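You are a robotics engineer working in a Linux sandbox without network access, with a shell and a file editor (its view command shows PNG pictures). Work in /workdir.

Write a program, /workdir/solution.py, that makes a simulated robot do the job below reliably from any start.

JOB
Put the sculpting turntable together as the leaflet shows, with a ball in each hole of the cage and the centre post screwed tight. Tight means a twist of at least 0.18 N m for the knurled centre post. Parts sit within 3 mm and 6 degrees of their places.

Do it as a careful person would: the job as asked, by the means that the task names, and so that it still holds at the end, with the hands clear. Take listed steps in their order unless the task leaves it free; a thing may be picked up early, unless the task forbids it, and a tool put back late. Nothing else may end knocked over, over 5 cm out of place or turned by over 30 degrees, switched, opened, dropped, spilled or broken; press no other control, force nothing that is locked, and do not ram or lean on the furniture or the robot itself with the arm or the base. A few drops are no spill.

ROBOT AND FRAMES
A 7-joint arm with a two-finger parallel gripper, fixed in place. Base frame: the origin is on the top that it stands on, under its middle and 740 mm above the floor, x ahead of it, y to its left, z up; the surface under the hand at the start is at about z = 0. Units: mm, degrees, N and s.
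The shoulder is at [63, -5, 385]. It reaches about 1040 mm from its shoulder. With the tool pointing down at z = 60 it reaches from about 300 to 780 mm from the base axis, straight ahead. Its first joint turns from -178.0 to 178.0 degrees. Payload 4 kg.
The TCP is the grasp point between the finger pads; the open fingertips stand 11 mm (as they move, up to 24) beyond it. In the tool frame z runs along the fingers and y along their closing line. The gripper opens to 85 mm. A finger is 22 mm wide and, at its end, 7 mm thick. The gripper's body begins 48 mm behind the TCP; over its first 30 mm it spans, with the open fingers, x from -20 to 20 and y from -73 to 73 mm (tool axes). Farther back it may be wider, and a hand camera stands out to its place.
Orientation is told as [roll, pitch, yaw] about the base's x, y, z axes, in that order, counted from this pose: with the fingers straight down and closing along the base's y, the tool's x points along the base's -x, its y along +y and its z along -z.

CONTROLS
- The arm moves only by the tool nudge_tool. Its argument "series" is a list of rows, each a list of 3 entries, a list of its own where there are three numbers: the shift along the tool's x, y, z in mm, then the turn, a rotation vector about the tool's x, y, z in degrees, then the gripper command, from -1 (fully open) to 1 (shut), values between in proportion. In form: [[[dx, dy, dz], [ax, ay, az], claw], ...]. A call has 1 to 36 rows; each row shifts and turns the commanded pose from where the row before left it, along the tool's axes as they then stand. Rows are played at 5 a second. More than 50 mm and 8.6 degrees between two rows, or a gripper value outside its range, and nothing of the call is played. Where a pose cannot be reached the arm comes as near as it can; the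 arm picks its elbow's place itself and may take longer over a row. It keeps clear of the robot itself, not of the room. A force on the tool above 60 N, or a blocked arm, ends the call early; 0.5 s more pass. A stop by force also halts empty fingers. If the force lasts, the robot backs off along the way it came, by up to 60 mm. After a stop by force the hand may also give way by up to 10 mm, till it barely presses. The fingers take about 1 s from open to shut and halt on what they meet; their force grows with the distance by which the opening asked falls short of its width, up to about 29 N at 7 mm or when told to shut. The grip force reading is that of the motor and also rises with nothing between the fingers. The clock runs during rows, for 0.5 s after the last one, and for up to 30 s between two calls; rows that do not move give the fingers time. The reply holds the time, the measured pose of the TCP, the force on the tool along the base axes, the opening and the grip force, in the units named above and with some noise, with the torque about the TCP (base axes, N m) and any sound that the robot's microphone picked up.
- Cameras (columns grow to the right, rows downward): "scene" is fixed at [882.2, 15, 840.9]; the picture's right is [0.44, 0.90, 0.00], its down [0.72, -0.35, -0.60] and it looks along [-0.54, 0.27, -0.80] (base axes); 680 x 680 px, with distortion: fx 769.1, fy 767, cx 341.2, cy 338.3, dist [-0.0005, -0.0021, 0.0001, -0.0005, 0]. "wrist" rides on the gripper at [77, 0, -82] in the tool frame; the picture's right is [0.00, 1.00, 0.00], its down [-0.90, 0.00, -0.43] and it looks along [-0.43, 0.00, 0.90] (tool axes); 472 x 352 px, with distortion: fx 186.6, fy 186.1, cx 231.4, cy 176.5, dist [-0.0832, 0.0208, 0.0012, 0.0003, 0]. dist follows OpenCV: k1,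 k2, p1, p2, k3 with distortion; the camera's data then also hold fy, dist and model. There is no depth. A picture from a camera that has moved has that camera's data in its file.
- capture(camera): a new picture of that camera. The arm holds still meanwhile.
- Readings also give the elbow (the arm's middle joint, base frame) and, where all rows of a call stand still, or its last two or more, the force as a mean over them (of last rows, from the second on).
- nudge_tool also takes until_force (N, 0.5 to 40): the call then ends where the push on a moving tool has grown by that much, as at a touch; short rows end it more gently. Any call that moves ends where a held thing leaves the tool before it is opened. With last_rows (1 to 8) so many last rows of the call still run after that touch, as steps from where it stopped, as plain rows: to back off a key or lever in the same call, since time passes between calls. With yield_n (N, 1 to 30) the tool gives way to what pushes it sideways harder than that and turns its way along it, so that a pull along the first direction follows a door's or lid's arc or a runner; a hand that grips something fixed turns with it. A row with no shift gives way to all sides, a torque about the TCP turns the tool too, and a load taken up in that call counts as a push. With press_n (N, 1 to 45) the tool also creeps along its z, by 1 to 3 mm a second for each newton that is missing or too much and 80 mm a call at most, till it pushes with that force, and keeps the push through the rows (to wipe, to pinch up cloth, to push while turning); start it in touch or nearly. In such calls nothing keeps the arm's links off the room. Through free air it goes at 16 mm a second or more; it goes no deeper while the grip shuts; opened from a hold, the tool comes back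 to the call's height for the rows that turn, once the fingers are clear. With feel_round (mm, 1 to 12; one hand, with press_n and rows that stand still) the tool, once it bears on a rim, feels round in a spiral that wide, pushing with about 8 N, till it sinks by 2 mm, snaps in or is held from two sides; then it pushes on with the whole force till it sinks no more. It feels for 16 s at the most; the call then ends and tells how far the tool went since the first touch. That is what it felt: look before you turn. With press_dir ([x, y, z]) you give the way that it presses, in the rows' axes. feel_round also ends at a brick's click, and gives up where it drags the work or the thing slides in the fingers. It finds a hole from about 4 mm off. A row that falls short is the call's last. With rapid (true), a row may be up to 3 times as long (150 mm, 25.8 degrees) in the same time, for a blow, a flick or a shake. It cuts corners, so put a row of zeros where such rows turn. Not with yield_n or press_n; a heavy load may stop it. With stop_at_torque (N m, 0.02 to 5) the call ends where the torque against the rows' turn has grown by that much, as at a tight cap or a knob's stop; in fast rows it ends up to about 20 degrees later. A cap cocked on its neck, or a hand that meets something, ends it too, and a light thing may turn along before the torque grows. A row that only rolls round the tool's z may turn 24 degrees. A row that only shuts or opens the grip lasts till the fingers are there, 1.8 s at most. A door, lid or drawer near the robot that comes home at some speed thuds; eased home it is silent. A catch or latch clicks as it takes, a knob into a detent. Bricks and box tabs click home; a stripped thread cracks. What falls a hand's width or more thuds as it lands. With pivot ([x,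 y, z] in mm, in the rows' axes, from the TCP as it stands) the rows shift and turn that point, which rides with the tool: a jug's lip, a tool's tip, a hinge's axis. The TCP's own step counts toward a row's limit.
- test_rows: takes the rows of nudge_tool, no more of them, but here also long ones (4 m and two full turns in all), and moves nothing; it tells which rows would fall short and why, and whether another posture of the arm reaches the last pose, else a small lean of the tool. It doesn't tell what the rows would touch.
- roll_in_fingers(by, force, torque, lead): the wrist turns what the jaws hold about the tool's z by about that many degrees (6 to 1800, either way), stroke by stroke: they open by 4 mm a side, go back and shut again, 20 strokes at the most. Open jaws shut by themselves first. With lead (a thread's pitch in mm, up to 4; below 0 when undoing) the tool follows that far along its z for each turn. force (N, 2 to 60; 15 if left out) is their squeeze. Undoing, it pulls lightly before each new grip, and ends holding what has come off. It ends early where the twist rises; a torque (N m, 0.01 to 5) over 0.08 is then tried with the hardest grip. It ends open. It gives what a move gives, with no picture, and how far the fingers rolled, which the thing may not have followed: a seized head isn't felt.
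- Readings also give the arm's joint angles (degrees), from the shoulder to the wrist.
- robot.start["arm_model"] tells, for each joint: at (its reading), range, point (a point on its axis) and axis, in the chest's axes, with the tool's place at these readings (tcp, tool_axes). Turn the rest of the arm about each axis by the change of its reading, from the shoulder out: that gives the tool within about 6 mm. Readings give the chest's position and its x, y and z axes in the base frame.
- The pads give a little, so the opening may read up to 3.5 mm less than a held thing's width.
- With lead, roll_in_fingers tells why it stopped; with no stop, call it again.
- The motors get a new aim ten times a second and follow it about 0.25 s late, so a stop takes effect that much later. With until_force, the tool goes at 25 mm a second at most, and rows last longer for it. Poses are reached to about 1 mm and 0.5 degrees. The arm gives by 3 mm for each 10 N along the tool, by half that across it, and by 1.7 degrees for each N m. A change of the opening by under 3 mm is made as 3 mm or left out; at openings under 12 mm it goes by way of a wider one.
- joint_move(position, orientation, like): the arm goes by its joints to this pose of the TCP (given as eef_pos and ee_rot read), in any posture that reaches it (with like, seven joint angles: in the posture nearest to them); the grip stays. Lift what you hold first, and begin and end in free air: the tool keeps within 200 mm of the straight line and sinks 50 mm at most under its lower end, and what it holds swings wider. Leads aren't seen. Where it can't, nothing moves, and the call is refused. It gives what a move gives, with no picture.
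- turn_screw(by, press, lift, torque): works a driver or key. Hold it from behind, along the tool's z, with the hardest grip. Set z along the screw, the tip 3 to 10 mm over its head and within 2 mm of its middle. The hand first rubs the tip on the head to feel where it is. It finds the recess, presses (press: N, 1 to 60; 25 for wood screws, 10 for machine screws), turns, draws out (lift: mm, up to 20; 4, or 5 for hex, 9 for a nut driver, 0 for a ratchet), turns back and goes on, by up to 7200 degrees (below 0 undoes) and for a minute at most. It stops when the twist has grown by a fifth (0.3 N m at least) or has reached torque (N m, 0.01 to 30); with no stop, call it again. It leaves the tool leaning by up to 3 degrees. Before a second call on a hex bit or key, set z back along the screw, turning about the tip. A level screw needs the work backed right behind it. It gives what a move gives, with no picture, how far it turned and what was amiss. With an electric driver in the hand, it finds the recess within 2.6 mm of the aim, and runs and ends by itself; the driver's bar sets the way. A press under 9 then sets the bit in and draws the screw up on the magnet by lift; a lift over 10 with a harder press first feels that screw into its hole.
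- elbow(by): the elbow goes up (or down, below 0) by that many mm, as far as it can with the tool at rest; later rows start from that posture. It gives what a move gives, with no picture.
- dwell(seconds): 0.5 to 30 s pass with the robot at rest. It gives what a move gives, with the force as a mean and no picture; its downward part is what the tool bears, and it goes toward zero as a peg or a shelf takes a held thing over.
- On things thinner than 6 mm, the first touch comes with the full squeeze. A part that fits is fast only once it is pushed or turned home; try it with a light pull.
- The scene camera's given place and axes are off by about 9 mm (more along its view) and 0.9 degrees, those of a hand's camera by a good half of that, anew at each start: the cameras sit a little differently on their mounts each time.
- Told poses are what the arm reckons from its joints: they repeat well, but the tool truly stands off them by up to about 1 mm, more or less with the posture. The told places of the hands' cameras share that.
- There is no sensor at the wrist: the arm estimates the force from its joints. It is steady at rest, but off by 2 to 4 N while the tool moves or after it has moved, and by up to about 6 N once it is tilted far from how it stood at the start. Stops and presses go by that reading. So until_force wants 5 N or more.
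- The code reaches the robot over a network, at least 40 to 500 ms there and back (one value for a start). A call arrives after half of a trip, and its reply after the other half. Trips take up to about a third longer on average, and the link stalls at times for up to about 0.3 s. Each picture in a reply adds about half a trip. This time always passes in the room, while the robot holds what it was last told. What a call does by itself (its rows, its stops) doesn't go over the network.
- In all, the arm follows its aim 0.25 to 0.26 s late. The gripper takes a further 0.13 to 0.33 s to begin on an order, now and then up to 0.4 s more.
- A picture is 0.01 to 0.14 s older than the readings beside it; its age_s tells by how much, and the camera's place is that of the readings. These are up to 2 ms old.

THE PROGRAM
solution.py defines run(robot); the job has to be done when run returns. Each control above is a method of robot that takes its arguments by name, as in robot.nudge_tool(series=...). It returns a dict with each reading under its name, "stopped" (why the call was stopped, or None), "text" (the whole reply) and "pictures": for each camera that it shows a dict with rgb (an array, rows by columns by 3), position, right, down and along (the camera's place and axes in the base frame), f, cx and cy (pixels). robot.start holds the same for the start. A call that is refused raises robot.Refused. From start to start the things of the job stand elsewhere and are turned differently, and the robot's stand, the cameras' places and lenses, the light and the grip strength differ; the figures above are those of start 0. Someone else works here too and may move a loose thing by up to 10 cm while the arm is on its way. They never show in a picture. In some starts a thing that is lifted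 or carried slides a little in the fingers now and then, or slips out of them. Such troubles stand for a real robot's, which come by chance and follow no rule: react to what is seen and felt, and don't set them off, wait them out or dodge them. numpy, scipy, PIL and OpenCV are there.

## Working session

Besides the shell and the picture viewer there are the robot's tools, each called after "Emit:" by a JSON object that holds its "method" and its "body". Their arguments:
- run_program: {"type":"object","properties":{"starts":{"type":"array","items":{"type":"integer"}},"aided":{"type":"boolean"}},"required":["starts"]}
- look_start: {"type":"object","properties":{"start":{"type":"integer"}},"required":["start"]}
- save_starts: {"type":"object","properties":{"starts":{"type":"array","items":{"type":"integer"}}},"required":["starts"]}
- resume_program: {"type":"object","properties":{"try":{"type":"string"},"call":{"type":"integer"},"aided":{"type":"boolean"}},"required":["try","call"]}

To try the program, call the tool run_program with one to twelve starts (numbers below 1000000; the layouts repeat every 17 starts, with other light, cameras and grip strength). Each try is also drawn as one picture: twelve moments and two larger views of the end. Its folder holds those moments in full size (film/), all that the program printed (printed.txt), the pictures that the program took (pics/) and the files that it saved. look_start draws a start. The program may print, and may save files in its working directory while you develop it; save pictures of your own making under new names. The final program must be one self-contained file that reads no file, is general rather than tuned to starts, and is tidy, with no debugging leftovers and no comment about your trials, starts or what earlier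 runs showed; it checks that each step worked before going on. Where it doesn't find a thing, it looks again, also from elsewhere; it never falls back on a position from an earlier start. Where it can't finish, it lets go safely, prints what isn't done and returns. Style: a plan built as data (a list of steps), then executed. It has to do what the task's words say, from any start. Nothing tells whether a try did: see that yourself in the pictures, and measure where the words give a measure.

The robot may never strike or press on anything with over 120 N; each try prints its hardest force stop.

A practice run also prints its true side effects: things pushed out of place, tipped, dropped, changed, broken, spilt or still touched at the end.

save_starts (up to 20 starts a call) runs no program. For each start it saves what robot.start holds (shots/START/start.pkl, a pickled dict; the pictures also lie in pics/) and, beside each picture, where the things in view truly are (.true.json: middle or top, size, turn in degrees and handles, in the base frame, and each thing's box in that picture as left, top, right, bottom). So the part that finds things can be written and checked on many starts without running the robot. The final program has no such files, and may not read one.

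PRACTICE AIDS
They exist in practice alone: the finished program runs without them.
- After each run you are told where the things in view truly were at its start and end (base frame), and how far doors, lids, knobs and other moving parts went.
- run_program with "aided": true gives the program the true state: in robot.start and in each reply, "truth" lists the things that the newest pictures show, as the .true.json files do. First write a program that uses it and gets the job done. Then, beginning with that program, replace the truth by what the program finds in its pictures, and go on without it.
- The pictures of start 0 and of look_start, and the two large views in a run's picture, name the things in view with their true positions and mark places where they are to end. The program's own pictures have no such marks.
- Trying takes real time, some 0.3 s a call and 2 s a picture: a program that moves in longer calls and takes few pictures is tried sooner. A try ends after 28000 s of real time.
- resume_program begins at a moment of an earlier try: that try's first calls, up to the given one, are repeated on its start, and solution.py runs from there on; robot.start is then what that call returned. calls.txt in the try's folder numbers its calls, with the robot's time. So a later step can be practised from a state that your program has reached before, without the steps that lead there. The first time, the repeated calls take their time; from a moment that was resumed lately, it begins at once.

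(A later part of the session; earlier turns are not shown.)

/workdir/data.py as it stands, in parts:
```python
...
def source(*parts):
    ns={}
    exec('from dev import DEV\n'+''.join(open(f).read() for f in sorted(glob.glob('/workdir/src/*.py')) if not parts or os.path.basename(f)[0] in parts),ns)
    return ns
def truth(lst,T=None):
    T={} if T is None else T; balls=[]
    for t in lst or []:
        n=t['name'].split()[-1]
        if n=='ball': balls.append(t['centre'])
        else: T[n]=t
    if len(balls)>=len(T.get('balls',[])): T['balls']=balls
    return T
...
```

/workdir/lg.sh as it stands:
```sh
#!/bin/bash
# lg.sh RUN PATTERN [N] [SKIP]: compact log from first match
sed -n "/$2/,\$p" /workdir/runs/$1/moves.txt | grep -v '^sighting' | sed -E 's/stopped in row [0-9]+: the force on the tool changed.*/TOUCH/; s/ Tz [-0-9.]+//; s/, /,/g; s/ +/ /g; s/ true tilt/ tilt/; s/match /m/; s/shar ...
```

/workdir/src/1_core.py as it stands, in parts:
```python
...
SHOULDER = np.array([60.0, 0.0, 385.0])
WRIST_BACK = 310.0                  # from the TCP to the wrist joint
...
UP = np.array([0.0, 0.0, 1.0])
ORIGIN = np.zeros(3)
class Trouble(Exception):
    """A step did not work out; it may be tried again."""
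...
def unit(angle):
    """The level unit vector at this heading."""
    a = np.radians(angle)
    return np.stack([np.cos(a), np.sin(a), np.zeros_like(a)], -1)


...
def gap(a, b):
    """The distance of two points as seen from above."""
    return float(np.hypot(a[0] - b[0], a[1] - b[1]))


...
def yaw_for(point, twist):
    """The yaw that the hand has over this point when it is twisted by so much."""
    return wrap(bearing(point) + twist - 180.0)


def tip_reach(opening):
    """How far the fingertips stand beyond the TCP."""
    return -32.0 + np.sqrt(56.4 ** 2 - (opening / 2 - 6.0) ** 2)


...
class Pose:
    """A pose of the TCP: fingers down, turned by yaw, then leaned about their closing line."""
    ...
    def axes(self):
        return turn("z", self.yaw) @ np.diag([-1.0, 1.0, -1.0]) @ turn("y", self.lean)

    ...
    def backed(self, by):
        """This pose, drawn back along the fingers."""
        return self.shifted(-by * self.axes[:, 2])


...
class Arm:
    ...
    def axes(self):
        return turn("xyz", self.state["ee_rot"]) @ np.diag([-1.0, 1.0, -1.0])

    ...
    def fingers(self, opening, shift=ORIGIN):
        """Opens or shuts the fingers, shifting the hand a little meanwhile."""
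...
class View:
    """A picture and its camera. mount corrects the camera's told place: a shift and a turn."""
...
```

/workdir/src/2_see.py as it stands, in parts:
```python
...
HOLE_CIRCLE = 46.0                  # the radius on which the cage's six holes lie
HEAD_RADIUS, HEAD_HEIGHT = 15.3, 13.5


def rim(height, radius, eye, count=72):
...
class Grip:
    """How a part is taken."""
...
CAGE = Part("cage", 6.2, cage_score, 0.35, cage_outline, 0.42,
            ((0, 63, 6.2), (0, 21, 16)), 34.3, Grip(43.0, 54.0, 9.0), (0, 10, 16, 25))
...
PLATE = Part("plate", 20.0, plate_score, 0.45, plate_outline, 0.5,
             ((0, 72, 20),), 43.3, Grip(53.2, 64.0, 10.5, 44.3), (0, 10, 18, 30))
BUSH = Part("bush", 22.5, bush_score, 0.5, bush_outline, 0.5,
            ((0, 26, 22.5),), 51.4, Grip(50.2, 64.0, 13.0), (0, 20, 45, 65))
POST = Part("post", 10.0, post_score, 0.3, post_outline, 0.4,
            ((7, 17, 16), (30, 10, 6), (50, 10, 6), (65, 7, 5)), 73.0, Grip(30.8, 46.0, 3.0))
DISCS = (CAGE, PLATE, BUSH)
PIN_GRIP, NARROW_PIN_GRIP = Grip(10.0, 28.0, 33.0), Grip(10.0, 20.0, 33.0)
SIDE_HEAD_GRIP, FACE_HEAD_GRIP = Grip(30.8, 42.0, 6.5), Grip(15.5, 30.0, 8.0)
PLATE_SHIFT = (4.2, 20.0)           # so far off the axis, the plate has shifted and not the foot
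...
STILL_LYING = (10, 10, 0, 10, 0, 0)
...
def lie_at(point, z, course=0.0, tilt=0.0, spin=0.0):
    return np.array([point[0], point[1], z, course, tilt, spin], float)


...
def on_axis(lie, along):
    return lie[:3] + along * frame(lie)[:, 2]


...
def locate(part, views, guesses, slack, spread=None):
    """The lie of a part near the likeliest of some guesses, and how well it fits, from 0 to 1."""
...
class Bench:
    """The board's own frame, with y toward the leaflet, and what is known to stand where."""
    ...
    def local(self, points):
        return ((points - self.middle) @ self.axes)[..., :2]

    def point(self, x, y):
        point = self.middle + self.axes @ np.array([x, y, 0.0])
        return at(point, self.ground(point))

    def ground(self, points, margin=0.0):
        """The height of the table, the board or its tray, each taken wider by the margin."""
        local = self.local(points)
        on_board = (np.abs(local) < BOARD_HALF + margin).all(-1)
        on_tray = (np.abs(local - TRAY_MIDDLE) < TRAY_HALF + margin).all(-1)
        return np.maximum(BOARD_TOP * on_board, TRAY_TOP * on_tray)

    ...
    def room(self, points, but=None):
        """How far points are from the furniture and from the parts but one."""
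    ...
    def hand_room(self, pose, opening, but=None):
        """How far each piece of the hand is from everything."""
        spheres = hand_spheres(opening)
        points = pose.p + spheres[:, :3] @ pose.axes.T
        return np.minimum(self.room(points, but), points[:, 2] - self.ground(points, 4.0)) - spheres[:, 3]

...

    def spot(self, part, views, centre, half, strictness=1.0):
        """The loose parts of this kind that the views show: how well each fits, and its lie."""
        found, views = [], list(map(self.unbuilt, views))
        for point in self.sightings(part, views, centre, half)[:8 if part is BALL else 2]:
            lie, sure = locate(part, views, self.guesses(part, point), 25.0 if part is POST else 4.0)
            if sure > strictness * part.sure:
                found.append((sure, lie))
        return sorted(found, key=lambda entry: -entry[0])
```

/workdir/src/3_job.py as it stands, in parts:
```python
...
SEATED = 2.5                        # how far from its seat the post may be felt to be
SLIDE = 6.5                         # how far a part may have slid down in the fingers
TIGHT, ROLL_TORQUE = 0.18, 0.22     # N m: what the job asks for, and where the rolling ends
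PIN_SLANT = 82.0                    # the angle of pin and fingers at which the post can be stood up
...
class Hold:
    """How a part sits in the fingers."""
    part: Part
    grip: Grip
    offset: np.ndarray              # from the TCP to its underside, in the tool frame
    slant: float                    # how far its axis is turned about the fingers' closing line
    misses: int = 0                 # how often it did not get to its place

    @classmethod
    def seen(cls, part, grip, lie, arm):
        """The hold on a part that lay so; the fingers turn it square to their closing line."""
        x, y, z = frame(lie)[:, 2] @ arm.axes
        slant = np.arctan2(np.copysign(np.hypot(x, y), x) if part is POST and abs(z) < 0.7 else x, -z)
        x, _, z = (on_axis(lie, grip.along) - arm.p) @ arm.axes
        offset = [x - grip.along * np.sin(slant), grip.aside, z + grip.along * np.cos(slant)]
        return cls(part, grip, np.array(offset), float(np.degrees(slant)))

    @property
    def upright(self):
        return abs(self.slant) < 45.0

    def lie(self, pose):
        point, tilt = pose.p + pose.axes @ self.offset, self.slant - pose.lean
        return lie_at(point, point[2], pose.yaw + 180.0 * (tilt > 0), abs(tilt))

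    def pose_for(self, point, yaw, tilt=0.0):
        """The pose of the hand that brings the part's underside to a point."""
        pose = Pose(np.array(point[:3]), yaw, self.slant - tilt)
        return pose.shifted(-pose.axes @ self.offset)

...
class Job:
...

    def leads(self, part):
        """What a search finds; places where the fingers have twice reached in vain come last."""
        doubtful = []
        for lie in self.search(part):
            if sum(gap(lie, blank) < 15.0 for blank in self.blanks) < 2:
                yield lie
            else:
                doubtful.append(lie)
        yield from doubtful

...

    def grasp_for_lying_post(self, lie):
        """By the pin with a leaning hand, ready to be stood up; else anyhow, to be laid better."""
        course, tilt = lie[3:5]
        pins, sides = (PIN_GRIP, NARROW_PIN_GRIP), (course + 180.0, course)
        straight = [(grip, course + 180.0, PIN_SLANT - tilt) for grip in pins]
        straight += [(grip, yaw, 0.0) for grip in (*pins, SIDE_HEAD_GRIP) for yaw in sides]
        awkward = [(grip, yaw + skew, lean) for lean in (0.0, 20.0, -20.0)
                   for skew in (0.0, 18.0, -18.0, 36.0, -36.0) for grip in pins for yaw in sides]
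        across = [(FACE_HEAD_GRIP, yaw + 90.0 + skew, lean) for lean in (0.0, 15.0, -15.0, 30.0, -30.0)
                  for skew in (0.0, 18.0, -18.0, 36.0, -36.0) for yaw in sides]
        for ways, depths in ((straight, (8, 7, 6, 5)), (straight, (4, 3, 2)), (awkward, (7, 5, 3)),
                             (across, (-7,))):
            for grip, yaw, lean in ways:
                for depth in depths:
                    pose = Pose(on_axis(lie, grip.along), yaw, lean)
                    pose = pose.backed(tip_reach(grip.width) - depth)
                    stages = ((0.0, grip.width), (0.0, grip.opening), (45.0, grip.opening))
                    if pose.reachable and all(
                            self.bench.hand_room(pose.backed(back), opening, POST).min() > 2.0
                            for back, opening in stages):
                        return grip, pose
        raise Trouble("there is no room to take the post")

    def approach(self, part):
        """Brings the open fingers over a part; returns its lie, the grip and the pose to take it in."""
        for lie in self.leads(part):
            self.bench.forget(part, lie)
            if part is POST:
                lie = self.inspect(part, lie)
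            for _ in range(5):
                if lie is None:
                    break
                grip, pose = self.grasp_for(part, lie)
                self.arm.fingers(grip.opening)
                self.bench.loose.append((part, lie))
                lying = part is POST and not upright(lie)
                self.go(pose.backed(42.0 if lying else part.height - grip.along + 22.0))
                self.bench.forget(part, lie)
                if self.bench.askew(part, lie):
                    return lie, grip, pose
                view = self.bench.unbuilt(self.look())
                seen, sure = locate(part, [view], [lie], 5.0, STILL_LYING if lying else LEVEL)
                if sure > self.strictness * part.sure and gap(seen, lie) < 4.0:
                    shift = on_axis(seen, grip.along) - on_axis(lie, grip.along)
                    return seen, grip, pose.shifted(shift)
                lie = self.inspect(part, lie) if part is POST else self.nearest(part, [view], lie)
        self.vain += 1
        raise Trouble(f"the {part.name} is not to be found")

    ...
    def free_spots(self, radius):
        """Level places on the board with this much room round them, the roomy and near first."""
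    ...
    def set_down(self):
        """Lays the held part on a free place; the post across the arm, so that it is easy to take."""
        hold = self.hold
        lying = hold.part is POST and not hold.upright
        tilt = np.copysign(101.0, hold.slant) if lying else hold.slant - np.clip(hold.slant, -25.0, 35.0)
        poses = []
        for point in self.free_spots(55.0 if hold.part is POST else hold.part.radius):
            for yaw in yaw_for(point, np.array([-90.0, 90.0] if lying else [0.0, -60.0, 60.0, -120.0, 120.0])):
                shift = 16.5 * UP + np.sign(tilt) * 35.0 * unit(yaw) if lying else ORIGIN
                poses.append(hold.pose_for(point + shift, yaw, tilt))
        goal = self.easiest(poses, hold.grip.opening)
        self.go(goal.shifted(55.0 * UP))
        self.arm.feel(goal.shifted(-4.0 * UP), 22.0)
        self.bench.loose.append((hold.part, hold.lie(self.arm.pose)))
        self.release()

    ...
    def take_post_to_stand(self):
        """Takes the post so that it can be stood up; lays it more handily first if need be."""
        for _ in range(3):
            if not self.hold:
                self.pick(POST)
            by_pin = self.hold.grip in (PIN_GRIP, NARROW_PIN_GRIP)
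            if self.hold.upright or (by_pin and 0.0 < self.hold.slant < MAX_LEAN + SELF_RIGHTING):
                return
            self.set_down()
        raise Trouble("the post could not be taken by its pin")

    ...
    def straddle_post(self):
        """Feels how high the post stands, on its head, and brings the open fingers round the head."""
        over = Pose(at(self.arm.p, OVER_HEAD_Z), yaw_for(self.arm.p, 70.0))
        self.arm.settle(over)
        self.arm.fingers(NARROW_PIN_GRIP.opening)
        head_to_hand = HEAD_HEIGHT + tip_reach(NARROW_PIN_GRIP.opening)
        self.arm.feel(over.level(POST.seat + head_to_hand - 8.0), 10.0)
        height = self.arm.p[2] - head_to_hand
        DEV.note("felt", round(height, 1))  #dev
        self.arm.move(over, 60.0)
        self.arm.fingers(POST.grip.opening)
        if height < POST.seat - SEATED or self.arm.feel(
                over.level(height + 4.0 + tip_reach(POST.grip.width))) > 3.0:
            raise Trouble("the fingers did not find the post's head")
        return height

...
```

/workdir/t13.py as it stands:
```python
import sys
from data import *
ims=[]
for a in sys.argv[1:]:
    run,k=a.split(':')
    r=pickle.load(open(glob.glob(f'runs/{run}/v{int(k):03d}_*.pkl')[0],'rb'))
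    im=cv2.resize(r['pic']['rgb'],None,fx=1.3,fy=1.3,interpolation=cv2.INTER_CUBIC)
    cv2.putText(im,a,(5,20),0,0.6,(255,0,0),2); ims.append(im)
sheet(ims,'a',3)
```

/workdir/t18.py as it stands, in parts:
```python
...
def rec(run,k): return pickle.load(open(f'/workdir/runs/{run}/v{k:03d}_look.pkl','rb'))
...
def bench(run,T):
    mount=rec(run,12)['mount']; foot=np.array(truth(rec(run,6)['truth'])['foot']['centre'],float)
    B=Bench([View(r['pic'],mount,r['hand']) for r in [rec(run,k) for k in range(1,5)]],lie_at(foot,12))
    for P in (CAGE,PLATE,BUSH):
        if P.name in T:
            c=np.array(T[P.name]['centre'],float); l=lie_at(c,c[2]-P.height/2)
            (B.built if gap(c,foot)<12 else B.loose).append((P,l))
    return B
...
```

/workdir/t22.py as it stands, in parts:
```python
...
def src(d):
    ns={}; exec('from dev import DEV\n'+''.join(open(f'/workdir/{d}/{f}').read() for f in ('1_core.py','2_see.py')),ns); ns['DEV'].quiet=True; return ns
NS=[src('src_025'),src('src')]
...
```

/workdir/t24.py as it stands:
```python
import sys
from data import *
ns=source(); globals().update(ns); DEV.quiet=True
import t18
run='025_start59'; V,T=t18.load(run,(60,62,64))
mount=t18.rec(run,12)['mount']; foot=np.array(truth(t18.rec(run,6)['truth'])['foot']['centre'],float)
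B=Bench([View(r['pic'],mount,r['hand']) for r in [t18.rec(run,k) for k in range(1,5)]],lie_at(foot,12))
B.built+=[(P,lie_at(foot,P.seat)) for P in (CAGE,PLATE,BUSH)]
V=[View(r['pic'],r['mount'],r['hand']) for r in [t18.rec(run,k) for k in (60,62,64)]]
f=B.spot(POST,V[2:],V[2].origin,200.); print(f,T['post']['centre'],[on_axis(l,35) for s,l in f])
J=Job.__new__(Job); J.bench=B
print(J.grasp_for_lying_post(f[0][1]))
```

```bash
cd /workdir; cat >> t24.py <<'E'
E
sed -i 's/^print(J.grasp_for_lying_post(f\[0\]\[1\]))//' t24.py; cat >> t24.py <<'E'
lie=f[0][1]; course=lie[3]; print(gap(on_axis(lie,8),B.axis),gap(on_axis(lie,33),B.axis))
for grip,off,depth in ((FACE_HEAD_GRIP,90,-7),(FACE_HEAD_GRIP,90,0),(NARROW_PIN_GRIP,0,3)):
  for lean in (0,15,-15,30,-30,45,-45):
    for yaw in (course+off,course+180+off):
        pose=Pose(on_axis(lie,grip.along),yaw,lean); pose=pose.backed(tip_reach(grip.width)-depth)
        R=[B.hand_room(pose.backed(b),o,POST) for b,o in ((0,grip.width),(0,grip.opening),(45,grip.opening))]
        if pose.reachable: print(off,depth,lean,round(pose.twist),[(round(r.min(),1),int(r.argmin())) for r in R])
E
python3 t24.py | sed 's/np.float64//g'
```

```text
[(0.5823125308898893, array([448.9896135 , 227.0509621 ,  29.30757468,  86.27711397,  94.        ,   0.        ]))] [455.0, 260.0, 23.0] [array([451.25665935, 261.89202545,  26.8660981 ])]
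76.93742919149051 71.58671934689983
90 -7 0 -35 [((-9.7), 16), ((-11.0), 16), ((18.1), 0)]
90 -7 15 -35 [((-15.0), 16), ((-16.6), 16), ((14.4), 0)]
90 -7 -15 -34 [((-6.3), 13), ((-7.5), 13), ((16.2), 14)]
90 -7 -15 145 [((-15.0), 6), ((-16.6), 6), ((14.4), 2)]
90 -7 30 -36 [((-19.7), 16), ((-21.5), 16), ((5.0), 16)]
90 -7 -30 -34 [((-3.0), 13), ((-4.0), 13), ((18.3), 13)]
90 -7 -30 144 [((-19.7), 6), ((-21.5), 6), ((5.0), 6)]
90 -7 45 -36 [((-23.3), 16), ((-25.4), 16), ((-6.8), 16)]
90 -7 -45 -33 [((0.3), 13), ((-0.5), 13), ((31.1), 13)]
90 -7 -45 144 [((-26.7), 26), ((-26.7), 26), ((-6.8), 6)]
90 0 0 -35 [((-10.9), 17), ((-12.1), 17), ((11.1), 0)]
90 0 15 -35 [((-16.8), 17), ((-16.1), 17), ((7.6), 0)]
90 0 -15 -34 [((-8.0), 13), ((-9.3), 13), ((9.5), 14)]
90 0 -15 145 [((-16.8), 7), ((-16.1), 7), ((7.6), 2)]
90 0 30 -36 [((-20.7), 17), ((-20.1), 17), ((1.0), 0)]
90 0 -30 -34 [((-6.4), 13), ((-7.5), 13), ((14.8), 13)]
90 0 -30 144 [((-20.7), 7), ((-20.1), 7), ((1.0), 2)]
90 0 45 -36 [((-26.0), 17), ((-25.5), 17), ((-8.4), 0)]
90 0 -45 -34 [((-4.5), 13), ((-5.4), 13), ((26.2), 13)]
90 0 -45 144 [((-31.3), 26), ((-31.3), 26), ((-8.4), 2)]
0 3 0 -127 [((-18.5), 4), ((-21.5), 3), ((5.8), 0)]
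0 3 0 53 [((-18.5), 20), ((-21.5), 19), ((5.8), 13)]
0 3 15 -128 [((-18.5), 7), ((-21.3), 3), ((2.5), 0)]
0 3 15 53 [((-18.3), 20), ((-21.5), 19), ((2.5), 13)]
0 3 -15 -127 [((-18.3), 4), ((-21.5), 3), ((2.5), 2)]
0 3 -15 52 [((-18.5), 17), ((-21.3), 19), ((2.5), 15)]
0 3 30 -128 [((-18.4), 7), ((-22.0), 4), ((-3.8), 0)]
0 3 30 54 [((-17.5), 20), ((-21.3), 19), ((-3.8), 13)]
0 3 -30 -126 [((-17.5), 4), ((-21.3), 3), ((-3.8), 2)]
0 3 -30 52 [((-18.4), 17), ((-22.0), 20), ((-3.8), 15)]
0 3 45 -129 [((-20.6), 5), ((-23.6), 5), ((-29.0), 35)]
0 3 45 54 [((-19.6), 22), ((-21.5), 18), ((-7.7), 14)]
0 3 -45 -126 [((-19.6), 9), ((-21.5), 8), ((-7.7), 1)]
0 3 -45 51 [((-20.6), 21), ((-23.6), 21), ((-29.0), 35)]
```

```bash
cd /workdir; python3 - <<'E'
def sub(p,pairs):
    s=open(p).read()
    for a,b in pairs:
        assert s.count(a)==1,(s.count(a),a)
        s=s.replace(a,b)
    open(p,'w').write(s)
sub('src/3_job.py',[
('''        across = [(FACE_HEAD_GRIP, yaw + 90.0 + skew, lean) for lean in (0.0, 15.0, -15.0, 30.0, -30.0)
                  for skew in (0.0, 18.0, -18.0, 36.0, -36.0) for yaw in sides]
        for ways, depths in ((straight, (8, 7, 6, 5)), (straight, (4, 3, 2)), (awkward, (7, 5, 3)),
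                             (across, (-7,))):
            for grip, yaw, lean in ways:
                for depth in depths:
                    pose = Pose(on_axis(lie, grip.along), yaw, lean)
                    pose = pose.backed(tip_reach(grip.width) - depth)
                    stages = ((0.0, grip.width), (0.0, grip.opening), (45.0, grip.opening))
                    if pose.reachable and all(
                            self.bench.hand_room(pose.backed(back), opening, POST).min() > 2.0
                            for back, opening in stages):
                        return grip, pose
''','''        across = [(FACE_HEAD_GRIP, yaw + 90.0 + skew, lean)
                  for lean in (0, 15, -15, 30, -30, 45, -45) for skew in skews for yaw in sides]
        for ways, depths, least in ((straight, (8, 7, 6, 5), 2.0), (straight, (4, 3, 2), 2.0),
                                    (awkward, (7, 5, 3), 2.0), (across, (-4, -7), 2.0),
                                    (across, (-4, -7), -2.5)):
            for (grip, yaw, lean), depth in product(ways, depths):
                pose = Pose(on_axis(lie, grip.along), yaw, lean)
                pose = pose.backed(tip_reach(grip.width) - depth)
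                stages = ((0.0, grip.width), (0.0, grip.opening), (45.0, grip.opening))
                if pose.reachable and all(
                        self.bench.hand_room(pose.backed(back), opening, POST).min() > least
                        for back, opening in stages):
                    return grip, pose
'''),
('''        pins, sides = (PIN_GRIP, NARROW_PIN_GRIP), (course + 180.0, course)
''','''        pins, sides = (PIN_GRIP, NARROW_PIN_GRIP), (course + 180.0, course)
        skews = (0, 18, -18, 36, -36)
'''),
('''for lean in (0.0, 20.0, -20.0)
                   for skew in (0.0, 18.0, -18.0, 36.0, -36.0) for grip in pins for yaw in sides]''','''
                   for lean in (0, 20, -20) for skew in skews for grip in pins for yaw in sides]'''),
("(grip, yaw + skew, lean) \n","(grip, yaw + skew, lean)\n"),
])
E
python3 build.py; sed -i '/^lie=f/,$d' t24.py; echo 'print(J.grasp_for_lying_post(f[0][1]))' >> t24.py; python3 t24.py | tail -2
python3 - <<'E'
import json
json.dump({"59": [[10.0, "far", 180], [30.8, "near", 60], [30.8, "near", 100]],
"63":[[10.0,"near",95],[30.8,"near",118]], "64":[[10.0,"near",105],[30.8,"near",112]],"65":[[10.0,"near",85],[30.8,"near",122]]},open('/workdir/drops.json','w'))
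E
```

```text
1716 lines
[(0.5823125308898893, array([448.9896135 , 227.0509621 ,  29.30757468,  86.27711397,  94.        ,   0.        ]))] [455.0, 260.0, 23.0] [array([451.25665935, 261.89202545,  26.8660981 ])]
(Grip(width=15.5, opening=30.0, along=8.0, aside=0.0), Pose(p=array([470.11634837, 226.80395751,  50.93347338]), yaw=np.float64(338.2771139722941), lean=45))
```

Emit:
{"method": "run_program", "body": {"starts": [59,63,64,65], "aided": true}}

```text
start 59: the program ran to its end; ended at 1017 s after 563 calls; force stops 0; side effects: none; picture: runs/026_start59/film.png
truly, at the start (base frame, mm): white ball cage middle [195.0, 223.0, 20.0], turned 0.0 degrees; steel ball middle [515.0, 168.0, 31.0], turned 0.0 degrees; steel ball middle [560.0, 168.0, 31.0], turned 0.0 degrees; steel ball middle [605.0, 168.0, 31.0], turned 0.0 degrees; steel ball middle [515.0, 218.0, 31.0], turned 0.0 degrees; steel ball middle [560.0, 218.0, 31.0], turned 0.0 degrees; steel ball middle [605.0, 218.0, 31.0], turned 0.0 degrees; aluminium turntable plate middle [585.0, 333.0, 22.0], turned 0.0 degrees; bronze bush middle [368.0, 384.0, 23.0], turned -154.0 degrees; knurled centre post middle [97.0, 345.0, 23.0], turned 45.0 degrees; turntable leaflet middle [381.0, 535.0, 133.0], turned 0.0 degrees; blue turntable foot middle [380.0, 268.0, 48.0], turned 0.0 degrees; turntable parts board middle [380.0, 268.0, 12.0], turned 0.0 degrees
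truly, at the end (base frame, mm): aluminium turntable plate middle [381.0, 268.0, 53.0], turned 6.0 degrees; bronze bush middle [381.0, 268.0, 62.0], turned 175.0 degrees; knurled centre post middle [314.0, 336.0, 23.0], turned 92.0 degrees; blue turntable foot middle [380.0, 268.0, 48.0], turned 0.0 degrees; turntable parts board middle [380.0, 268.0, 12.0], turned 0.0 degrees; turntable leaflet middle [381.0, 535.0, 133.0], turned 0.0 degrees
centre post stood on its head: the post could not be taken by its pin
centre post stood on its head: the post could not be taken by its pin
centre post stood on its head: the part slipped out of the fingers
centre post stood on its head: the fingers met something on their way to the post
centre post stood on its head: the fingers met something on their way to the post
centre post stood on its head: the fingers met something on their way to the post
centre post stood on its head: the fingers met something on their way to the post
centre post stood on its head: the fingers met something on their way to the post
centre post stood on its head: the fingers met something on their way to the post
centre post stood on its head: the fingers met something on their way to the post
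Not done: centre post stood on its head; centre post onto the stud; centre post screwed tight

start 63: the program ran to its end; ended at 756 s after 354 calls; force stops 0; side effects: none; picture: runs/026_start63/film.png
truly, at the start (base frame, mm): white ball cage middle [195.0, 273.0, 20.0], turned 0.0 degrees; steel ball middle [515.0, 218.0, 31.0], turned 0.0 degrees; steel ball middle [560.0, 218.0, 31.0], turned 0.0 degrees; steel ball middle [605.0, 218.0, 31.0], turned 0.0 degrees; steel ball middle [515.0, 268.0, 31.0], turned 0.0 degrees; steel ball middle [560.0, 268.0, 31.0], turned 0.0 degrees; steel ball middle [605.0, 268.0, 31.0], turned 0.0 degrees; aluminium turntable plate middle [585.0, 383.0, 22.0], turned 0.0 degrees; bronze bush middle [261.0, 408.0, 23.0], turned -80.0 degrees; knurled centre post middle [68.0, 439.0, 17.0], turned -157.0 degrees; blue turntable foot middle [380.0, 318.0, 48.0], turned 0.0 degrees; turntable leaflet middle [441.0, 583.0, 133.0], turned 1.0 degrees; turntable parts board middle [380.0, 318.0, 12.0], turned 0.0 degrees
truly, at the end (base frame, mm): aluminium turntable plate middle [378.0, 318.0, 53.0], turned 7.0 degrees; bronze bush middle [378.0, 317.0, 62.0], turned -100.0 degrees; knurled centre post middle [378.0, 317.0, 108.0], turned 134.0 degrees; blue turntable foot middle [378.0, 317.0, 48.0], turned -1.0 degrees; turntable parts board middle [380.0, 318.0, 12.0], turned 0.0 degrees; turntable leaflet middle [441.0, 583.0, 133.0], turned 1.0 degrees
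centre post stood on its head: the part slipped out of the fingers
centre post onto the stud: the part slipped out of the fingers
The post bore a twist of 0.32 N m.
The turntable is put together.

start 64: the program ran to its end; ended at 900 s after 420 calls; force stops 0; side effects: none; picture: runs/026_start64/film.png
truly, at the start (base frame, mm): white ball cage middle [245.0, 223.0, 20.0], turned 0.0 degrees; steel ball middle [565.0, 168.0, 31.0], turned 0.0 degrees; steel ball middle [610.0, 168.0, 31.0], turned 0.0 degrees; steel ball middle [655.0, 168.0, 31.0], turned 0.0 degrees; steel ball middle [565.0, 218.0, 31.0], turned 0.0 degrees; steel ball middle [610.0, 218.0, 31.0], turned 0.0 degrees; steel ball middle [655.0, 218.0, 31.0], turned 0.0 degrees; aluminium turntable plate middle [635.0, 333.0, 22.0], turned 0.0 degrees; bronze bush middle [449.0, 387.0, 23.0], turned -146.0 degrees; knurled centre post middle [189.0, 410.0, 20.0], turned 86.0 degrees; blue turntable foot middle [430.0, 268.0, 48.0], turned 0.0 degrees; turntable parts board middle [430.0, 268.0, 12.0], turned 0.0 degrees; turntable leaflet middle [430.0, 535.0, 133.0], turned 0.0 degrees
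truly, at the end (base frame, mm): aluminium turntable plate middle [429.0, 268.0, 53.0], turned 5.0 degrees; bronze bush middle [429.0, 267.0, 62.0], turned -167.0 degrees; knurled centre post middle [430.0, 267.0, 108.0], turned -177.0 degrees; blue turntable foot middle [430.0, 268.0, 48.0], turned 0.0 degrees; turntable parts board middle [430.0, 268.0, 12.0], turned 0.0 degrees; turntable leaflet middle [430.0, 535.0, 133.0], turned 0.0 degrees
centre post stood on its head: the part slipped out of the fingers
centre post onto the stud: the part slipped out of the fingers
centre post onto the stud: the fingers closed on 10.0 mm, not on 30.8 mm
The post bore a twist of 0.33 N m.
The turntable is put together.

start 65: the program ran to its end; ended at 787 s after 362 calls; force stops 0; side effects: none; picture: runs/026_start65/film.png
truly, at the start (base frame, mm): white ball cage middle [245.0, 223.0, 20.0], turned 0.0 degrees; steel ball middle [565.0, 168.0, 31.0], turned 0.0 degrees; steel ball middle [610.0, 168.0, 31.0], turned 0.0 degrees; steel ball middle [655.0, 168.0, 31.0], turned 0.0 degrees; steel ball middle [565.0, 218.0, 31.0], turned 0.0 degrees; steel ball middle [610.0, 218.0, 31.0], turned 0.0 degrees; steel ball middle [655.0, 218.0, 31.0], turned 0.0 degrees; aluminium turntable plate middle [635.0, 333.0, 22.0], turned 0.0 degrees; bronze bush middle [312.0, 345.0, 23.0], turned 178.0 degrees; knurled centre post middle [200.0, 392.0, 23.0], turned -13.0 degrees; turntable leaflet middle [430.0, 535.0, 133.0], turned 0.0 degrees; blue turntable foot middle [430.0, 268.0, 48.0], turned 0.0 degrees; turntable parts board middle [430.0, 268.0, 12.0], turned 0.0 degrees
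truly, at the end (base frame, mm): aluminium turntable plate middle [432.0, 267.0, 53.0], turned 5.0 degrees; bronze bush middle [432.0, 268.0, 62.0], turned -169.0 degrees; knurled centre post middle [431.0, 268.0, 108.0], turned -88.0 degrees; blue turntable foot middle [431.0, 268.0, 48.0], turned -2.0 degrees; turntable parts board middle [430.0, 268.0, 12.0], turned 0.0 degrees; turntable leaflet middle [430.0, 535.0, 133.0], turned 0.0 degrees
centre post stood on its head: the part slipped out of the fingers
centre post onto the stud: the part slipped out of the fingers
The post bore a twist of 0.37 N m.
The turntable is put together.
```

```bash
cd /workdir; grep -h '^felt' runs/026_*/moves.txt | tr '\n' ' '; echo; sed -n '/stand_post/,$p' runs/026_start59/moves.txt | grep -v '^  [0-9]\|^sighting' | sed -E 's/ +/ /g; s/match /m/; s/share /s/' | head -48 | cut -c1-130
```

```text
felt 80.7 felt 73.5 felt 80.5 felt 73.4 felt 80.8 felt 73.8 
== centre post stood on its head stand_post
view 39 look
view 40 look
lie post [ 76.4 313.5 29.3 48.9 104.3 0. ] m0.63 s0.49 ERR [-1.3 -2.9 -2.3] true tilt 100 yaw -17.0
view 41 look
lie post [ 76.7 313.6 29.3 49. 104.3 0. ] m0.73 s0.58 ERR [-1. -2.8 -2.3] true tilt 100 yaw -17.0
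hold post [-31.7 0. 9.3] 104.4
view 42 look
view 43 look
lie post [ 83.3 332.1 29.9 345.9 113.2 0. ] m0.51 s0.61 ERR [-5.5 -2.7 -6.9] true tilt 100 yaw -78.0
view 44 look
lie post [ 82.8 332.5 29.9 348.8 113.2 0. ] m0.60 s0.66 ERR [-5.6 -0.8 -6.9] true tilt 100 yaw -78.0
hold post [-6. 0. 13.4] 113.0
view 45 look
view 46 look
lie post [ 88.2 329.9 29.4 350. 105.4 0. ] m0.55 s0.56 ERR [-2.6 -2. -2.9] true tilt 100 yaw -75.0
view 47 look
lie post [ 87.8 329.9 29.4 351.2 105.4 0. ] m0.75 s0.76 ERR [-2.8 -1.2 -2.9] true tilt 100 yaw -75.0
hold post [-31.3 0. 9.4] 105.2
!! the post could not be taken by its pin
== centre post stood on its head post_stands
== centre post stood on its head stand_post
view 48 look
view 49 look
lie post [ 84.9 330.8 29.2 349.2 104.3 0. ] m0.54 s0.56 ERR [-2.8 -1.6 -2.5] true tilt 100 yaw -77.0
view 50 look
lie post [ 85.1 331. 29.2 349.9 104.3 0. ] m0.77 s0.85 ERR [-2.5 -1. -2.5] true tilt 100 yaw -77.0
hold post [-31.9 0. 8.7] 104.3
view 51 look
view 52 look
lie post [ 83. 330.5 29.2 349. 107.8 0. ] m0.54 s0.58 ERR [-4.3 -1.9 -4.5] true tilt 100 yaw -77.0
view 53 look
lie post [ 82.5 330.8 29.2 350.2 107.8 0. ] m0.73 s0.72 ERR [-4.6 -0.8 -4.5] true tilt 100 yaw -77.0
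hold post [-31.7 0. 9.7] 107.7
view 54 look
view 55 look
lie post [ 86.2 330.4 28.4 349.3 102.7 0. ] m0.53 s0.52 ERR [-2.3 -1.9 -2.3] true tilt 100 yaw -77.0
view 56 look
lie post [ 85.6 331.1 28.4 349.4 102.7 0. ] m0.76 s0.84 ERR [-2.9 -1.1 -2.3] true tilt 100 yaw -77.0
hold post [-32.7 0. 10.1] 103.0
!! the post could not be taken by its pin
== centre post stood on its head post_stands
== centre post stood on its head stand_post
view 57 look
view 58 look
lie post [ 83. 330.7 29.4 348.5 108. 0. ] m0.54 s0.58 ERR [-3.3 -2. -4.5] true tilt 100 yaw -77.0
view 59 look
lie post [ 82.6 331.1 29.4 349.9 108. 0. ] m0.68 s0.63 ERR [-3.7 -0.8 -4.5] true tilt 100 yaw -77.0
```

```bash
cd /workdir; grep -h calibration runs/02[56]_start59/moves.txt; cat > t24.py <<'E'
import sys
from data import *
ns=source(); globals().update(ns); DEV.quiet=True
import t18
run='026_start59'
mount=t18.rec(run,12)['mount']; foot=np.array(truth(t18.rec(run,6)['truth'])['foot']['centre'],float)
B=Bench([View(r['pic'],mount,r['hand']) for r in [t18.rec(run,k) for k in range(1,5)]],lie_at(foot,12))
B.built+=[(P,lie_at(foot,P.seat)) for P in (CAGE,PLATE,BUSH)]
for lie in ([76.4,313.5,29.3,48.9,104.3,0],[88.2,329.9,29.4,350.,105.4,0],[88.2,329.9,29.,350.,100.3,0]):
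  lie=np.array(lie); grip=PIN_GRIP
  for depth in (8,5,2):
    pose=Pose(on_axis(lie,grip.along),lie[3]+180,PIN_SLANT-lie[4]); pose=pose.backed(tip_reach(grip.width)-depth)
    R=[B.hand_room(pose.backed(b),o,POST) for b,o in ((0,grip.width),(0,grip.opening),(45,grip.opening))]
    print(depth,pose.reachable,round(pose.twist),round(np.linalg.norm(pose.p-WRIST_BACK*pose.axes[:,2]-SHOULDER)),[(round(float(r.min()),1),int(r.argmin())) for r in R])
E
python3 t24.py; sed -n '/stand_post/,$p' runs/025_start59/moves.txt | grep '^lie\|^hold' | head -6
```

```text
calibration [-3.21  5.47 -1.05  0.17 -0.61  0.  ] [378.88 266.75] 0.9513888888888888
calibration [-3.33  5.77 -0.87  0.26 -0.53 -0.17] [378.91 266.8 ] 0.940754039497307
calibration [-3.24  5.52 -1.11  0.17 -0.6   0.  ] [378.88 266.75] 0.9618055555555556
calibration [-3.27  5.9  -0.93  0.28 -0.56 -0.13] [378.92 266.78] 0.9413669064748201
8 True -34 451 [(-1.2, 2), (-0.7, 2), (27.1, 26)]
5 True -34 452 [(1.6, 2), (2.1, 2), (27.7, 26)]
2 True -34 453 [(4.3, 2), (4.9, 2), (28.2, 26)]
8 True -88 361 [(-1.8, 2), (-1.3, 2), (20.7, 10)]
5 True -88 361 [(0.9, 2), (1.5, 2), (20.4, 10)]
2 True -88 361 [(3.7, 2), (4.2, 2), (20.2, 10)]
8 True -89 350 [(1.1, 2), (1.6, 2), (22.3, 10)]
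5 True -88 350 [(4.0, 2), (4.5, 2), (22.2, 10)]
2 True -88 350 [(6.8, 2), (7.3, 2), (22.0, 10)]
lie post [ 76.7 313.4  28.3  49.2 104.    0. ] match 0.62 share 0.53 ERR [-1.1 -2.9 -3.2] true tilt 100 yaw -17.0
lie post [ 76.5 312.8  28.3  49.7 104.    0. ] match 0.71 share 0.72 ERR [-1.5 -3.3 -3.2] true tilt 100 yaw -17.0
hold post [-32.3   0.   11.1] 103.8
lie post [ 85.  330.   28.1 350.3 101.    0. ] match 0.54 share 0.58 ERR [-1.1 -1.8 -1.6] true tilt 100 yaw -76.0
lie post [ 83.  331.   28.1 350.3 101.    0. ] match 0.79 share 0.92 ERR [-3.1 -0.8 -1.6] true tilt 100 yaw -76.0
hold post [-32.6   0.   23.7] 81.8
```

```bash
cd /workdir; W=150 ./lg.sh 026_start59 'FORCED' 48 | grep -v '^view' | cut -c1-125 | tail -32; grep -n '^view' runs/026_start59/moves.txt | tail -1; python3 t13.py 026_start59:73 026_start59:74 026_start59:75
```

```text
lie post [282.3 319.6 27.7 25.9 99.8 0. ] m0.63 s0.69 ERR [-0.7 -1.4 -1.3] tilt 100 yaw 92.0
 660.9 [284.3,329.0,139.5] [-176.7] F [-0.3,-1.2,1.8] op 0.0 
 662.0 [284.5,329.4,99.7] [-176.6] F [0.2,-1.7,3.6] op 0.0 
 663.3 [283.8,328.9,139.7] [-176.6] F [-0.3,-1.2,1.8] op 0.0 
 667.0 [309.2,311.2,139.8] [-76.2] F [-0.7,-1.9,1.7] op 0.0 
 668.2 [309.0,310.4,99.1] [-76.3] F [-1.8,-1.4,1.9] op 0.0 
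lie post [282.4 319.9 28.5 25.6 100.2 0. ] m0.64 s0.57 ERR [-0.5 -1.2 -0.7] tilt 100 yaw 92.0
 672.1 [308.8,310.8,99.8] [-76.3] F [-1.8,-1.2,1.4] op 28.1 
 673.0 [309.2,310.5,140.0] [-76.3] F [-2.0,-0.5,1.5] op 28.1 
 677.2 [290.8,337.9,140.2] [169.4] F [-1.2,0.1,0.2] op 28.1 
 678.5 [291.5,338.4,140.4] [0.0,19.6,169.4] F [-1.0,-2.7,1.5] op 28.1 
 679.9 [291.3,337.5,80.5] [0.3,20.3,169.9] F [-0.1,-2.9,1.6] op 28.1 
lie post [283.2 317.7 28.5 28.3 100.2 0. ] m0.75 s0.45 ERR [-0.5 -2. -0.7] tilt 100 yaw 92.0
 682.2 [295.5,336.2,68.7] [0.2,20.3,169.9] F [-0.9,-1.9,2.1] op 28.1 TOUCH
 683.6 [295.7,336.4,68.8] [-0.3,20.2,169.7] F [-0.6,-2.0,1.2] op 28.1 TOUCH
 684.7 [288.3,337.8,88.2] [0.1,19.9,169.3] F [0.5,-2.7,0.8] op 28.1 
!! the fingers met something on their way to the post
== centre post stood on its head post_stands
== centre post stood on its head stand_post
 686.0 [288.2,337.1,139.9] [-0.1,19.9,169.4] F [-0.5] op 28.1 
 687.3 [287.6,338.2,139.7] [169.7] F [-1.2,-1.0,1.9] op 28.1 
 688.5 [285.1,328.4,140.1] [-176.7] F [0.0,0.4,1.7] op 28.1 
 689.7 [285.0,327.7,99.9] [-176.7] F [-0.3,-0.7,-0.6] op 28.1 
 691.0 [285.2,328.1,140.9] [-176.8] F [0.3,-0.2,1.0] op 28.1 
 694.8 [309.7,309.6,139.7] [-76.7] F [-1.9,-0.8,1.7] op 28.1 
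 695.9 [309.5,309.6,99.7] [-76.3] F [-1.0,-1.1,2.0] op 28.1 
lie post [282.5 319.9 28.6 25.9 99.6 0. ] m0.63 s0.54 ERR [-0.5 -1. -0.2] tilt 100 yaw 92.0
 699.1 [308.9,309.7,140.4] [-76.2] F [-0.2,-0.4,1.7] op 28.1 
 703.2 [291.5,339.2,139.9] [169.8] F [-1.6,-0.5,2.3] op 28.1 
 704.6 [292.0,337.8,140.0] [0.2,19.8,169.7] F [-1.3,-2.1,0.5] op 28.1 
 705.9 [291.8,337.8,81.3] [-0.1,20.0,170.0] F [0.2,-2.6,2.9] op 28.1 
lie post [282.8 317.4 28.6 27.9 99.6 0. ] m0.76 s0.45 ERR [-0.7 -2.4 -0.2] tilt 100 yaw 92.0
857:view 116 look
```

View /workdir/pics/a.png

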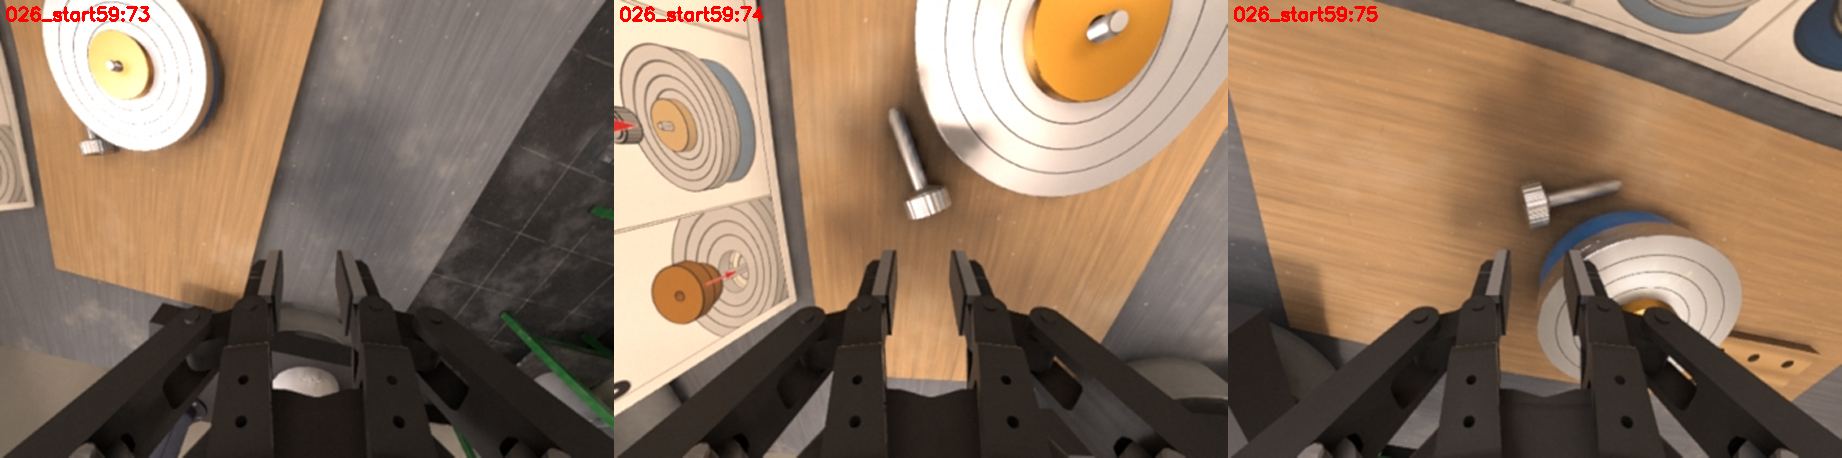

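```bash
cd /workdir; cat > t25.py <<'E'
import sys
from data import *
from collections import Counter
ns=source(); globals().update(ns); DEV.quiet=True
import t18
def work(run):
    mount=t18.rec(run,12)['mount']; foot=np.array(truth(t18.rec(run,6)['truth'])['foot']['centre'],float)
    B=Bench([View(r['pic'],mount,r['hand']) for r in [t18.rec(run,k) for k in range(1,5)]],lie_at(foot,12))
    B.built+=[(P,lie_at(foot,P.seat)) for P in (CAGE,PLATE,BUSH)]
    rng=np.random.default_rng(1); C=Counter(); bad=[]
    while sum(C.values())<300:
        p=B.point(rng.uniform(-400,330),rng.uniform(-220,165)); lie=lie_at(p,p[2]+17,rng.uniform(0,360),100.3)
        pts=np.array([on_axis(lie,a) for a in (7,35,68)])
        if len(set(B.ground(pts,8))|set(B.ground(pts,-8)))>1 or (B.room(pts*(1,1,0))<(12,1,-1)).any(): continue
        course,tilt=lie[3:5]; pins,sides=(PIN_GRIP,NARROW_PIN_GRIP),(course+180,course); skews=(0,18,-18,36,-36)
        straight=[(g,course+180,PIN_SLANT-tilt) for g in pins]+[(g,y,0.) for g in (*pins,SIDE_HEAD_GRIP) for y in sides]
        awkward=[(g,y+s,l) for l in (0,20,-20) for s in skews[:3] for g in pins[1:] for y in sides]
        acr=lambda S:[(FACE_HEAD_GRIP,y+90+s,l) for s in S for l in (0,15,-15,30,-30,45,-45) for y in sides]
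        def ok(ways,depths,least):
            for (g,y,l),d in product(ways,depths):
                pose=Pose(on_axis(lie,g.along),y,l); pose=pose.backed(tip_reach(g.width)-d)
                if pose.reachable and all(B.hand_room(pose.backed(b),o,POST).min()>least for b,o in ((0,g.width),(0,g.opening),(45,g.opening))): return True
        for name,a in (('straight',(straight,(7,5,3),2)),('across',(acr((0,)),(-7,),2)),('across18',(acr((18,-18)),(-7,),2)),('across36',(acr((36,-36)),(-7,),2)),('awk',(awkward,(7,5,3),2)),('neg',(acr(skews),(-7,),-2.5))):
            if ok(*a): C[name]+=1; break
        else: C['none']+=1; bad.append((*B.local(pts[0]).round().astype(int).tolist(),))
    return run,dict(C),bad
from multiprocessing import Pool
for r in Pool(2).map(work,['026_start59','026_start63','026_start64','025_start58']): print(r)
E
time python3 t25.py
```

```text
('026_start59', {'straight': 258, 'across18': 4, 'across': 37, 'across36': 1}, [])
('026_start63', {'straight': 261, 'across18': 3, 'across': 35, 'across36': 1}, [])
('026_start64', {'straight': 252, 'across': 44, 'across36': 1, 'across18': 3}, [])
('025_start58', {'straight': 240, 'across': 51, 'across18': 6, 'across36': 3}, [])
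real	0m4.296s
user	0m7.262s
sys	0m0.208s
```

```bash
cd /workdir; cat > ed.py <<'E'
def sub(p,pairs):
    s=open('/workdir/src/'+p).read()
    for a,b in pairs:
        assert s.count(a)==1,(s.count(a),a)
        s=s.replace(a,b)
    open('/workdir/src/'+p,'w').write(s)
def between(p,a,b,new):
    s=open('/workdir/src/'+p).read(); i=s.index(a); j=s.index(b,i)
    open('/workdir/src/'+p,'w').write(s[:i]+new+s[j:])
E
python3 - <<'E'
from ed import *
between('3_job.py','    def grasp_for_lying_post','    def approach','''    def grasp_for_lying_post(self, lie):
        """By the pin with a leaning hand, ready to be stood up; else anyhow, to be laid better.

        Where the fingers have reached for it in vain, the next kind of grip is tried.
        """
        def first_with_room(ways, least):
            for grip, yaw, lean, depth in ways:
                pose = Pose(on_axis(lie, grip.along), yaw, lean)
                pose = pose.backed(tip_reach(grip.width) - depth)
                stages = ((0.0, grip.width), (0.0, grip.opening), (45.0, grip.opening))
                if pose.reachable and all(
                        self.bench.hand_room(pose.backed(back), opening, POST).min() > least
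                        for back, opening in stages):
                    return [(grip, pose)]
            return []

        course, tilt = lie[3:5]
        sides = course + np.array([180.0, 0.0])
        across = [(FACE_HEAD_GRIP, side + 90.0 + skew, lean, depth)
                  for skew, lean, side, depth in product(
                      (0, 18, -18, 36, -36), (0, 15, -15, 30, -30, 45, -45), sides, (-5, -7))]
        kinds = [(product(PIN_GRIPS, sides[:1], [PIN_SLANT - tilt], range(8, 3, -1)), 2.0),
                 (product(PIN_GRIPS, sides, [0.0], range(8, 2, -1)), 2.0),
                 (product([SIDE_HEAD_GRIP], sides, [0.0], (8, 5, 2)), 2.0),
                 (across, 2.0), (across, -2.5)]
        grasps = [grasp for kind in kinds for grasp in first_with_room(*kind)]
        if not grasps:
            raise Trouble("there is no room to take the post")
        return grasps[self.blanks_at(lie) % len(grasps)]

''')
sub('3_job.py',[
('''    def leads(self, part):''','''    def blanks_at(self, lie):
        return sum(gap(lie, blank) < 15.0 for blank in self.blanks)

    def leads(self, part):'''),
("if sum(gap(lie, blank) < 15.0 for blank in self.blanks) < 2:","if self.blanks_at(lie) < 2:"),
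("self.hold.grip in (PIN_GRIP, NARROW_PIN_GRIP)","self.hold.grip in PIN_GRIPS"),
("self.arm.fingers(NARROW_PIN_GRIP.opening)","self.arm.fingers(ASTRIDE_PIN)"),
("tip_reach(NARROW_PIN_GRIP.opening)","tip_reach(ASTRIDE_PIN)"),
("SLIDE = 6.5 ","ASTRIDE_PIN = 20.0                  # an opening that clears the post's pin but not its head\nSLIDE = 6.5 "),
('''    misses: int = 0 ''','''    swivel: float = 0.0             # and then about their length
    misses: int = 0 '''),
('''        slant = np.arctan2(np.copysign(np.hypot(x, y), x) if part is POST and abs(z) < 0.7 else x, -z)
        x, _, z = (on_axis(lie, grip.along) - arm.p) @ arm.axes
        offset = [x - grip.along * np.sin(slant), grip.aside, z + grip.along * np.cos(slant)]
        return cls(part, grip, np.array(offset), float(np.degrees(slant)))
''','''        held = (on_axis(lie, grip.along) - arm.p) @ arm.axes * (1, 0, 1) + (0, grip.aside, 0)
        if grip is FACE_HEAD_GRIP:
            return cls(part, grip, held - (0, np.sign(y) * grip.along, 0), 90.0, -90.0 * np.sign(y))
        slant = np.arctan2(x, -z)
        offset = held - grip.along * np.array([np.sin(slant), 0.0, -np.cos(slant)])
        return cls(part, grip, offset, float(np.degrees(slant)))
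'''),
("pose.yaw + 180.0 * (tilt > 0), abs(tilt))","pose.yaw + self.swivel + 180.0 * (tilt > 0), abs(tilt))"),
('''        tilt = np.copysign(101.0, hold.slant) if lying else hold.slant - np.clip(hold.slant, -25.0, 35.0)
        poses = []
        for point in self.free_spots(55.0 if hold.part is POST else hold.part.radius):
            for yaw in yaw_for(point, np.array([-90.0, 90.0] if lying else [0.0, -60.0, 60.0, -120.0, 120.0])):
                shift = 16.5 * UP + np.sign(tilt) * 35.0 * unit(yaw) if lying else ORIGIN
                poses.append(hold.pose_for(point + shift, yaw, tilt))
''','''        if lying:
            tilt, twists = np.copysign(LYING_TILT, hold.slant), np.array([-90, 90]) - hold.swivel
        else:
            tilt = hold.slant - np.clip(hold.slant, -25.0, 35.0)
            twists = np.array([0, -60, 60, -120, 120])
        poses = []
        for point in self.free_spots(55.0 if hold.part is POST else hold.part.radius):
            for yaw in yaw_for(point, twists):
                to_head = POST.radius * UP + np.sign(tilt) * 35.0 * unit(yaw + hold.swivel)
                poses.append(hold.pose_for(point + lying * to_head, yaw, tilt))
'''),
])
sub('2_see.py',[
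("PIN_GRIP, NARROW_PIN_GRIP = Grip(10.0, 28.0, 33.0), Grip(10.0, 20.0, 33.0)\n","PIN_GRIPS = Grip(10.0, 28.0, 33.0), Grip(10.0, 20.0, 33.0)\n"),
("HEAD_RADIUS, HEAD_HEIGHT = 15.3, 13.5\n","HEAD_RADIUS, HEAD_HEIGHT = 15.3, 13.5\nLYING_TILT = 100.5                  # the tilt of the post when it lies on its head's rim and its tip\n"),
('''                found.append((sure, lie))
''','''                found.append((sure, lie if upright(lie) else self.rested(views, lie)))
'''),
('''    def spot(self, part''','''    def rested(self, views, lie):
        """Betters the lie of the post if that is on even ground, where its tilt is known."""
        points = np.array([on_axis(lie, along) for along in (0.0, 35.0, 70.0)])
        levels = np.r_[self.ground(points, 6.0), self.ground(points, -6.0)]
        if np.ptp(levels):
            return lie
        guess = lie_at(lie, levels[0] + POST.radius, lie[3], LYING_TILT)
        return locate(POST, views, [guess], 5.0, STILL_LYING)[0]

    def spot(self, part'''),
])
E
python3 build.py; python3 - <<'E'
import json
json.dump({"59": [[10.0, "far", 180], [30.8, "near", 60], [30.8, "near", 100]],
"66":[[10.0,"near",95],[10.0,"near",110],[30.8,"near",105]], "67":[[10.0,"near",105],[10.0,"near",90],[30.8,"near",95]],"68":[[10.0,"near",85],[10.0,"near",120],[30.8,"near",90]]},open('/workdir/drops.json','w'))
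E
grep -n "forget\|capture\|stand_post" runs/026_start59/calls.txt | head -0; grep -n -c . runs/026_start59/calls.txt
```

```text
1743 lines
563
```

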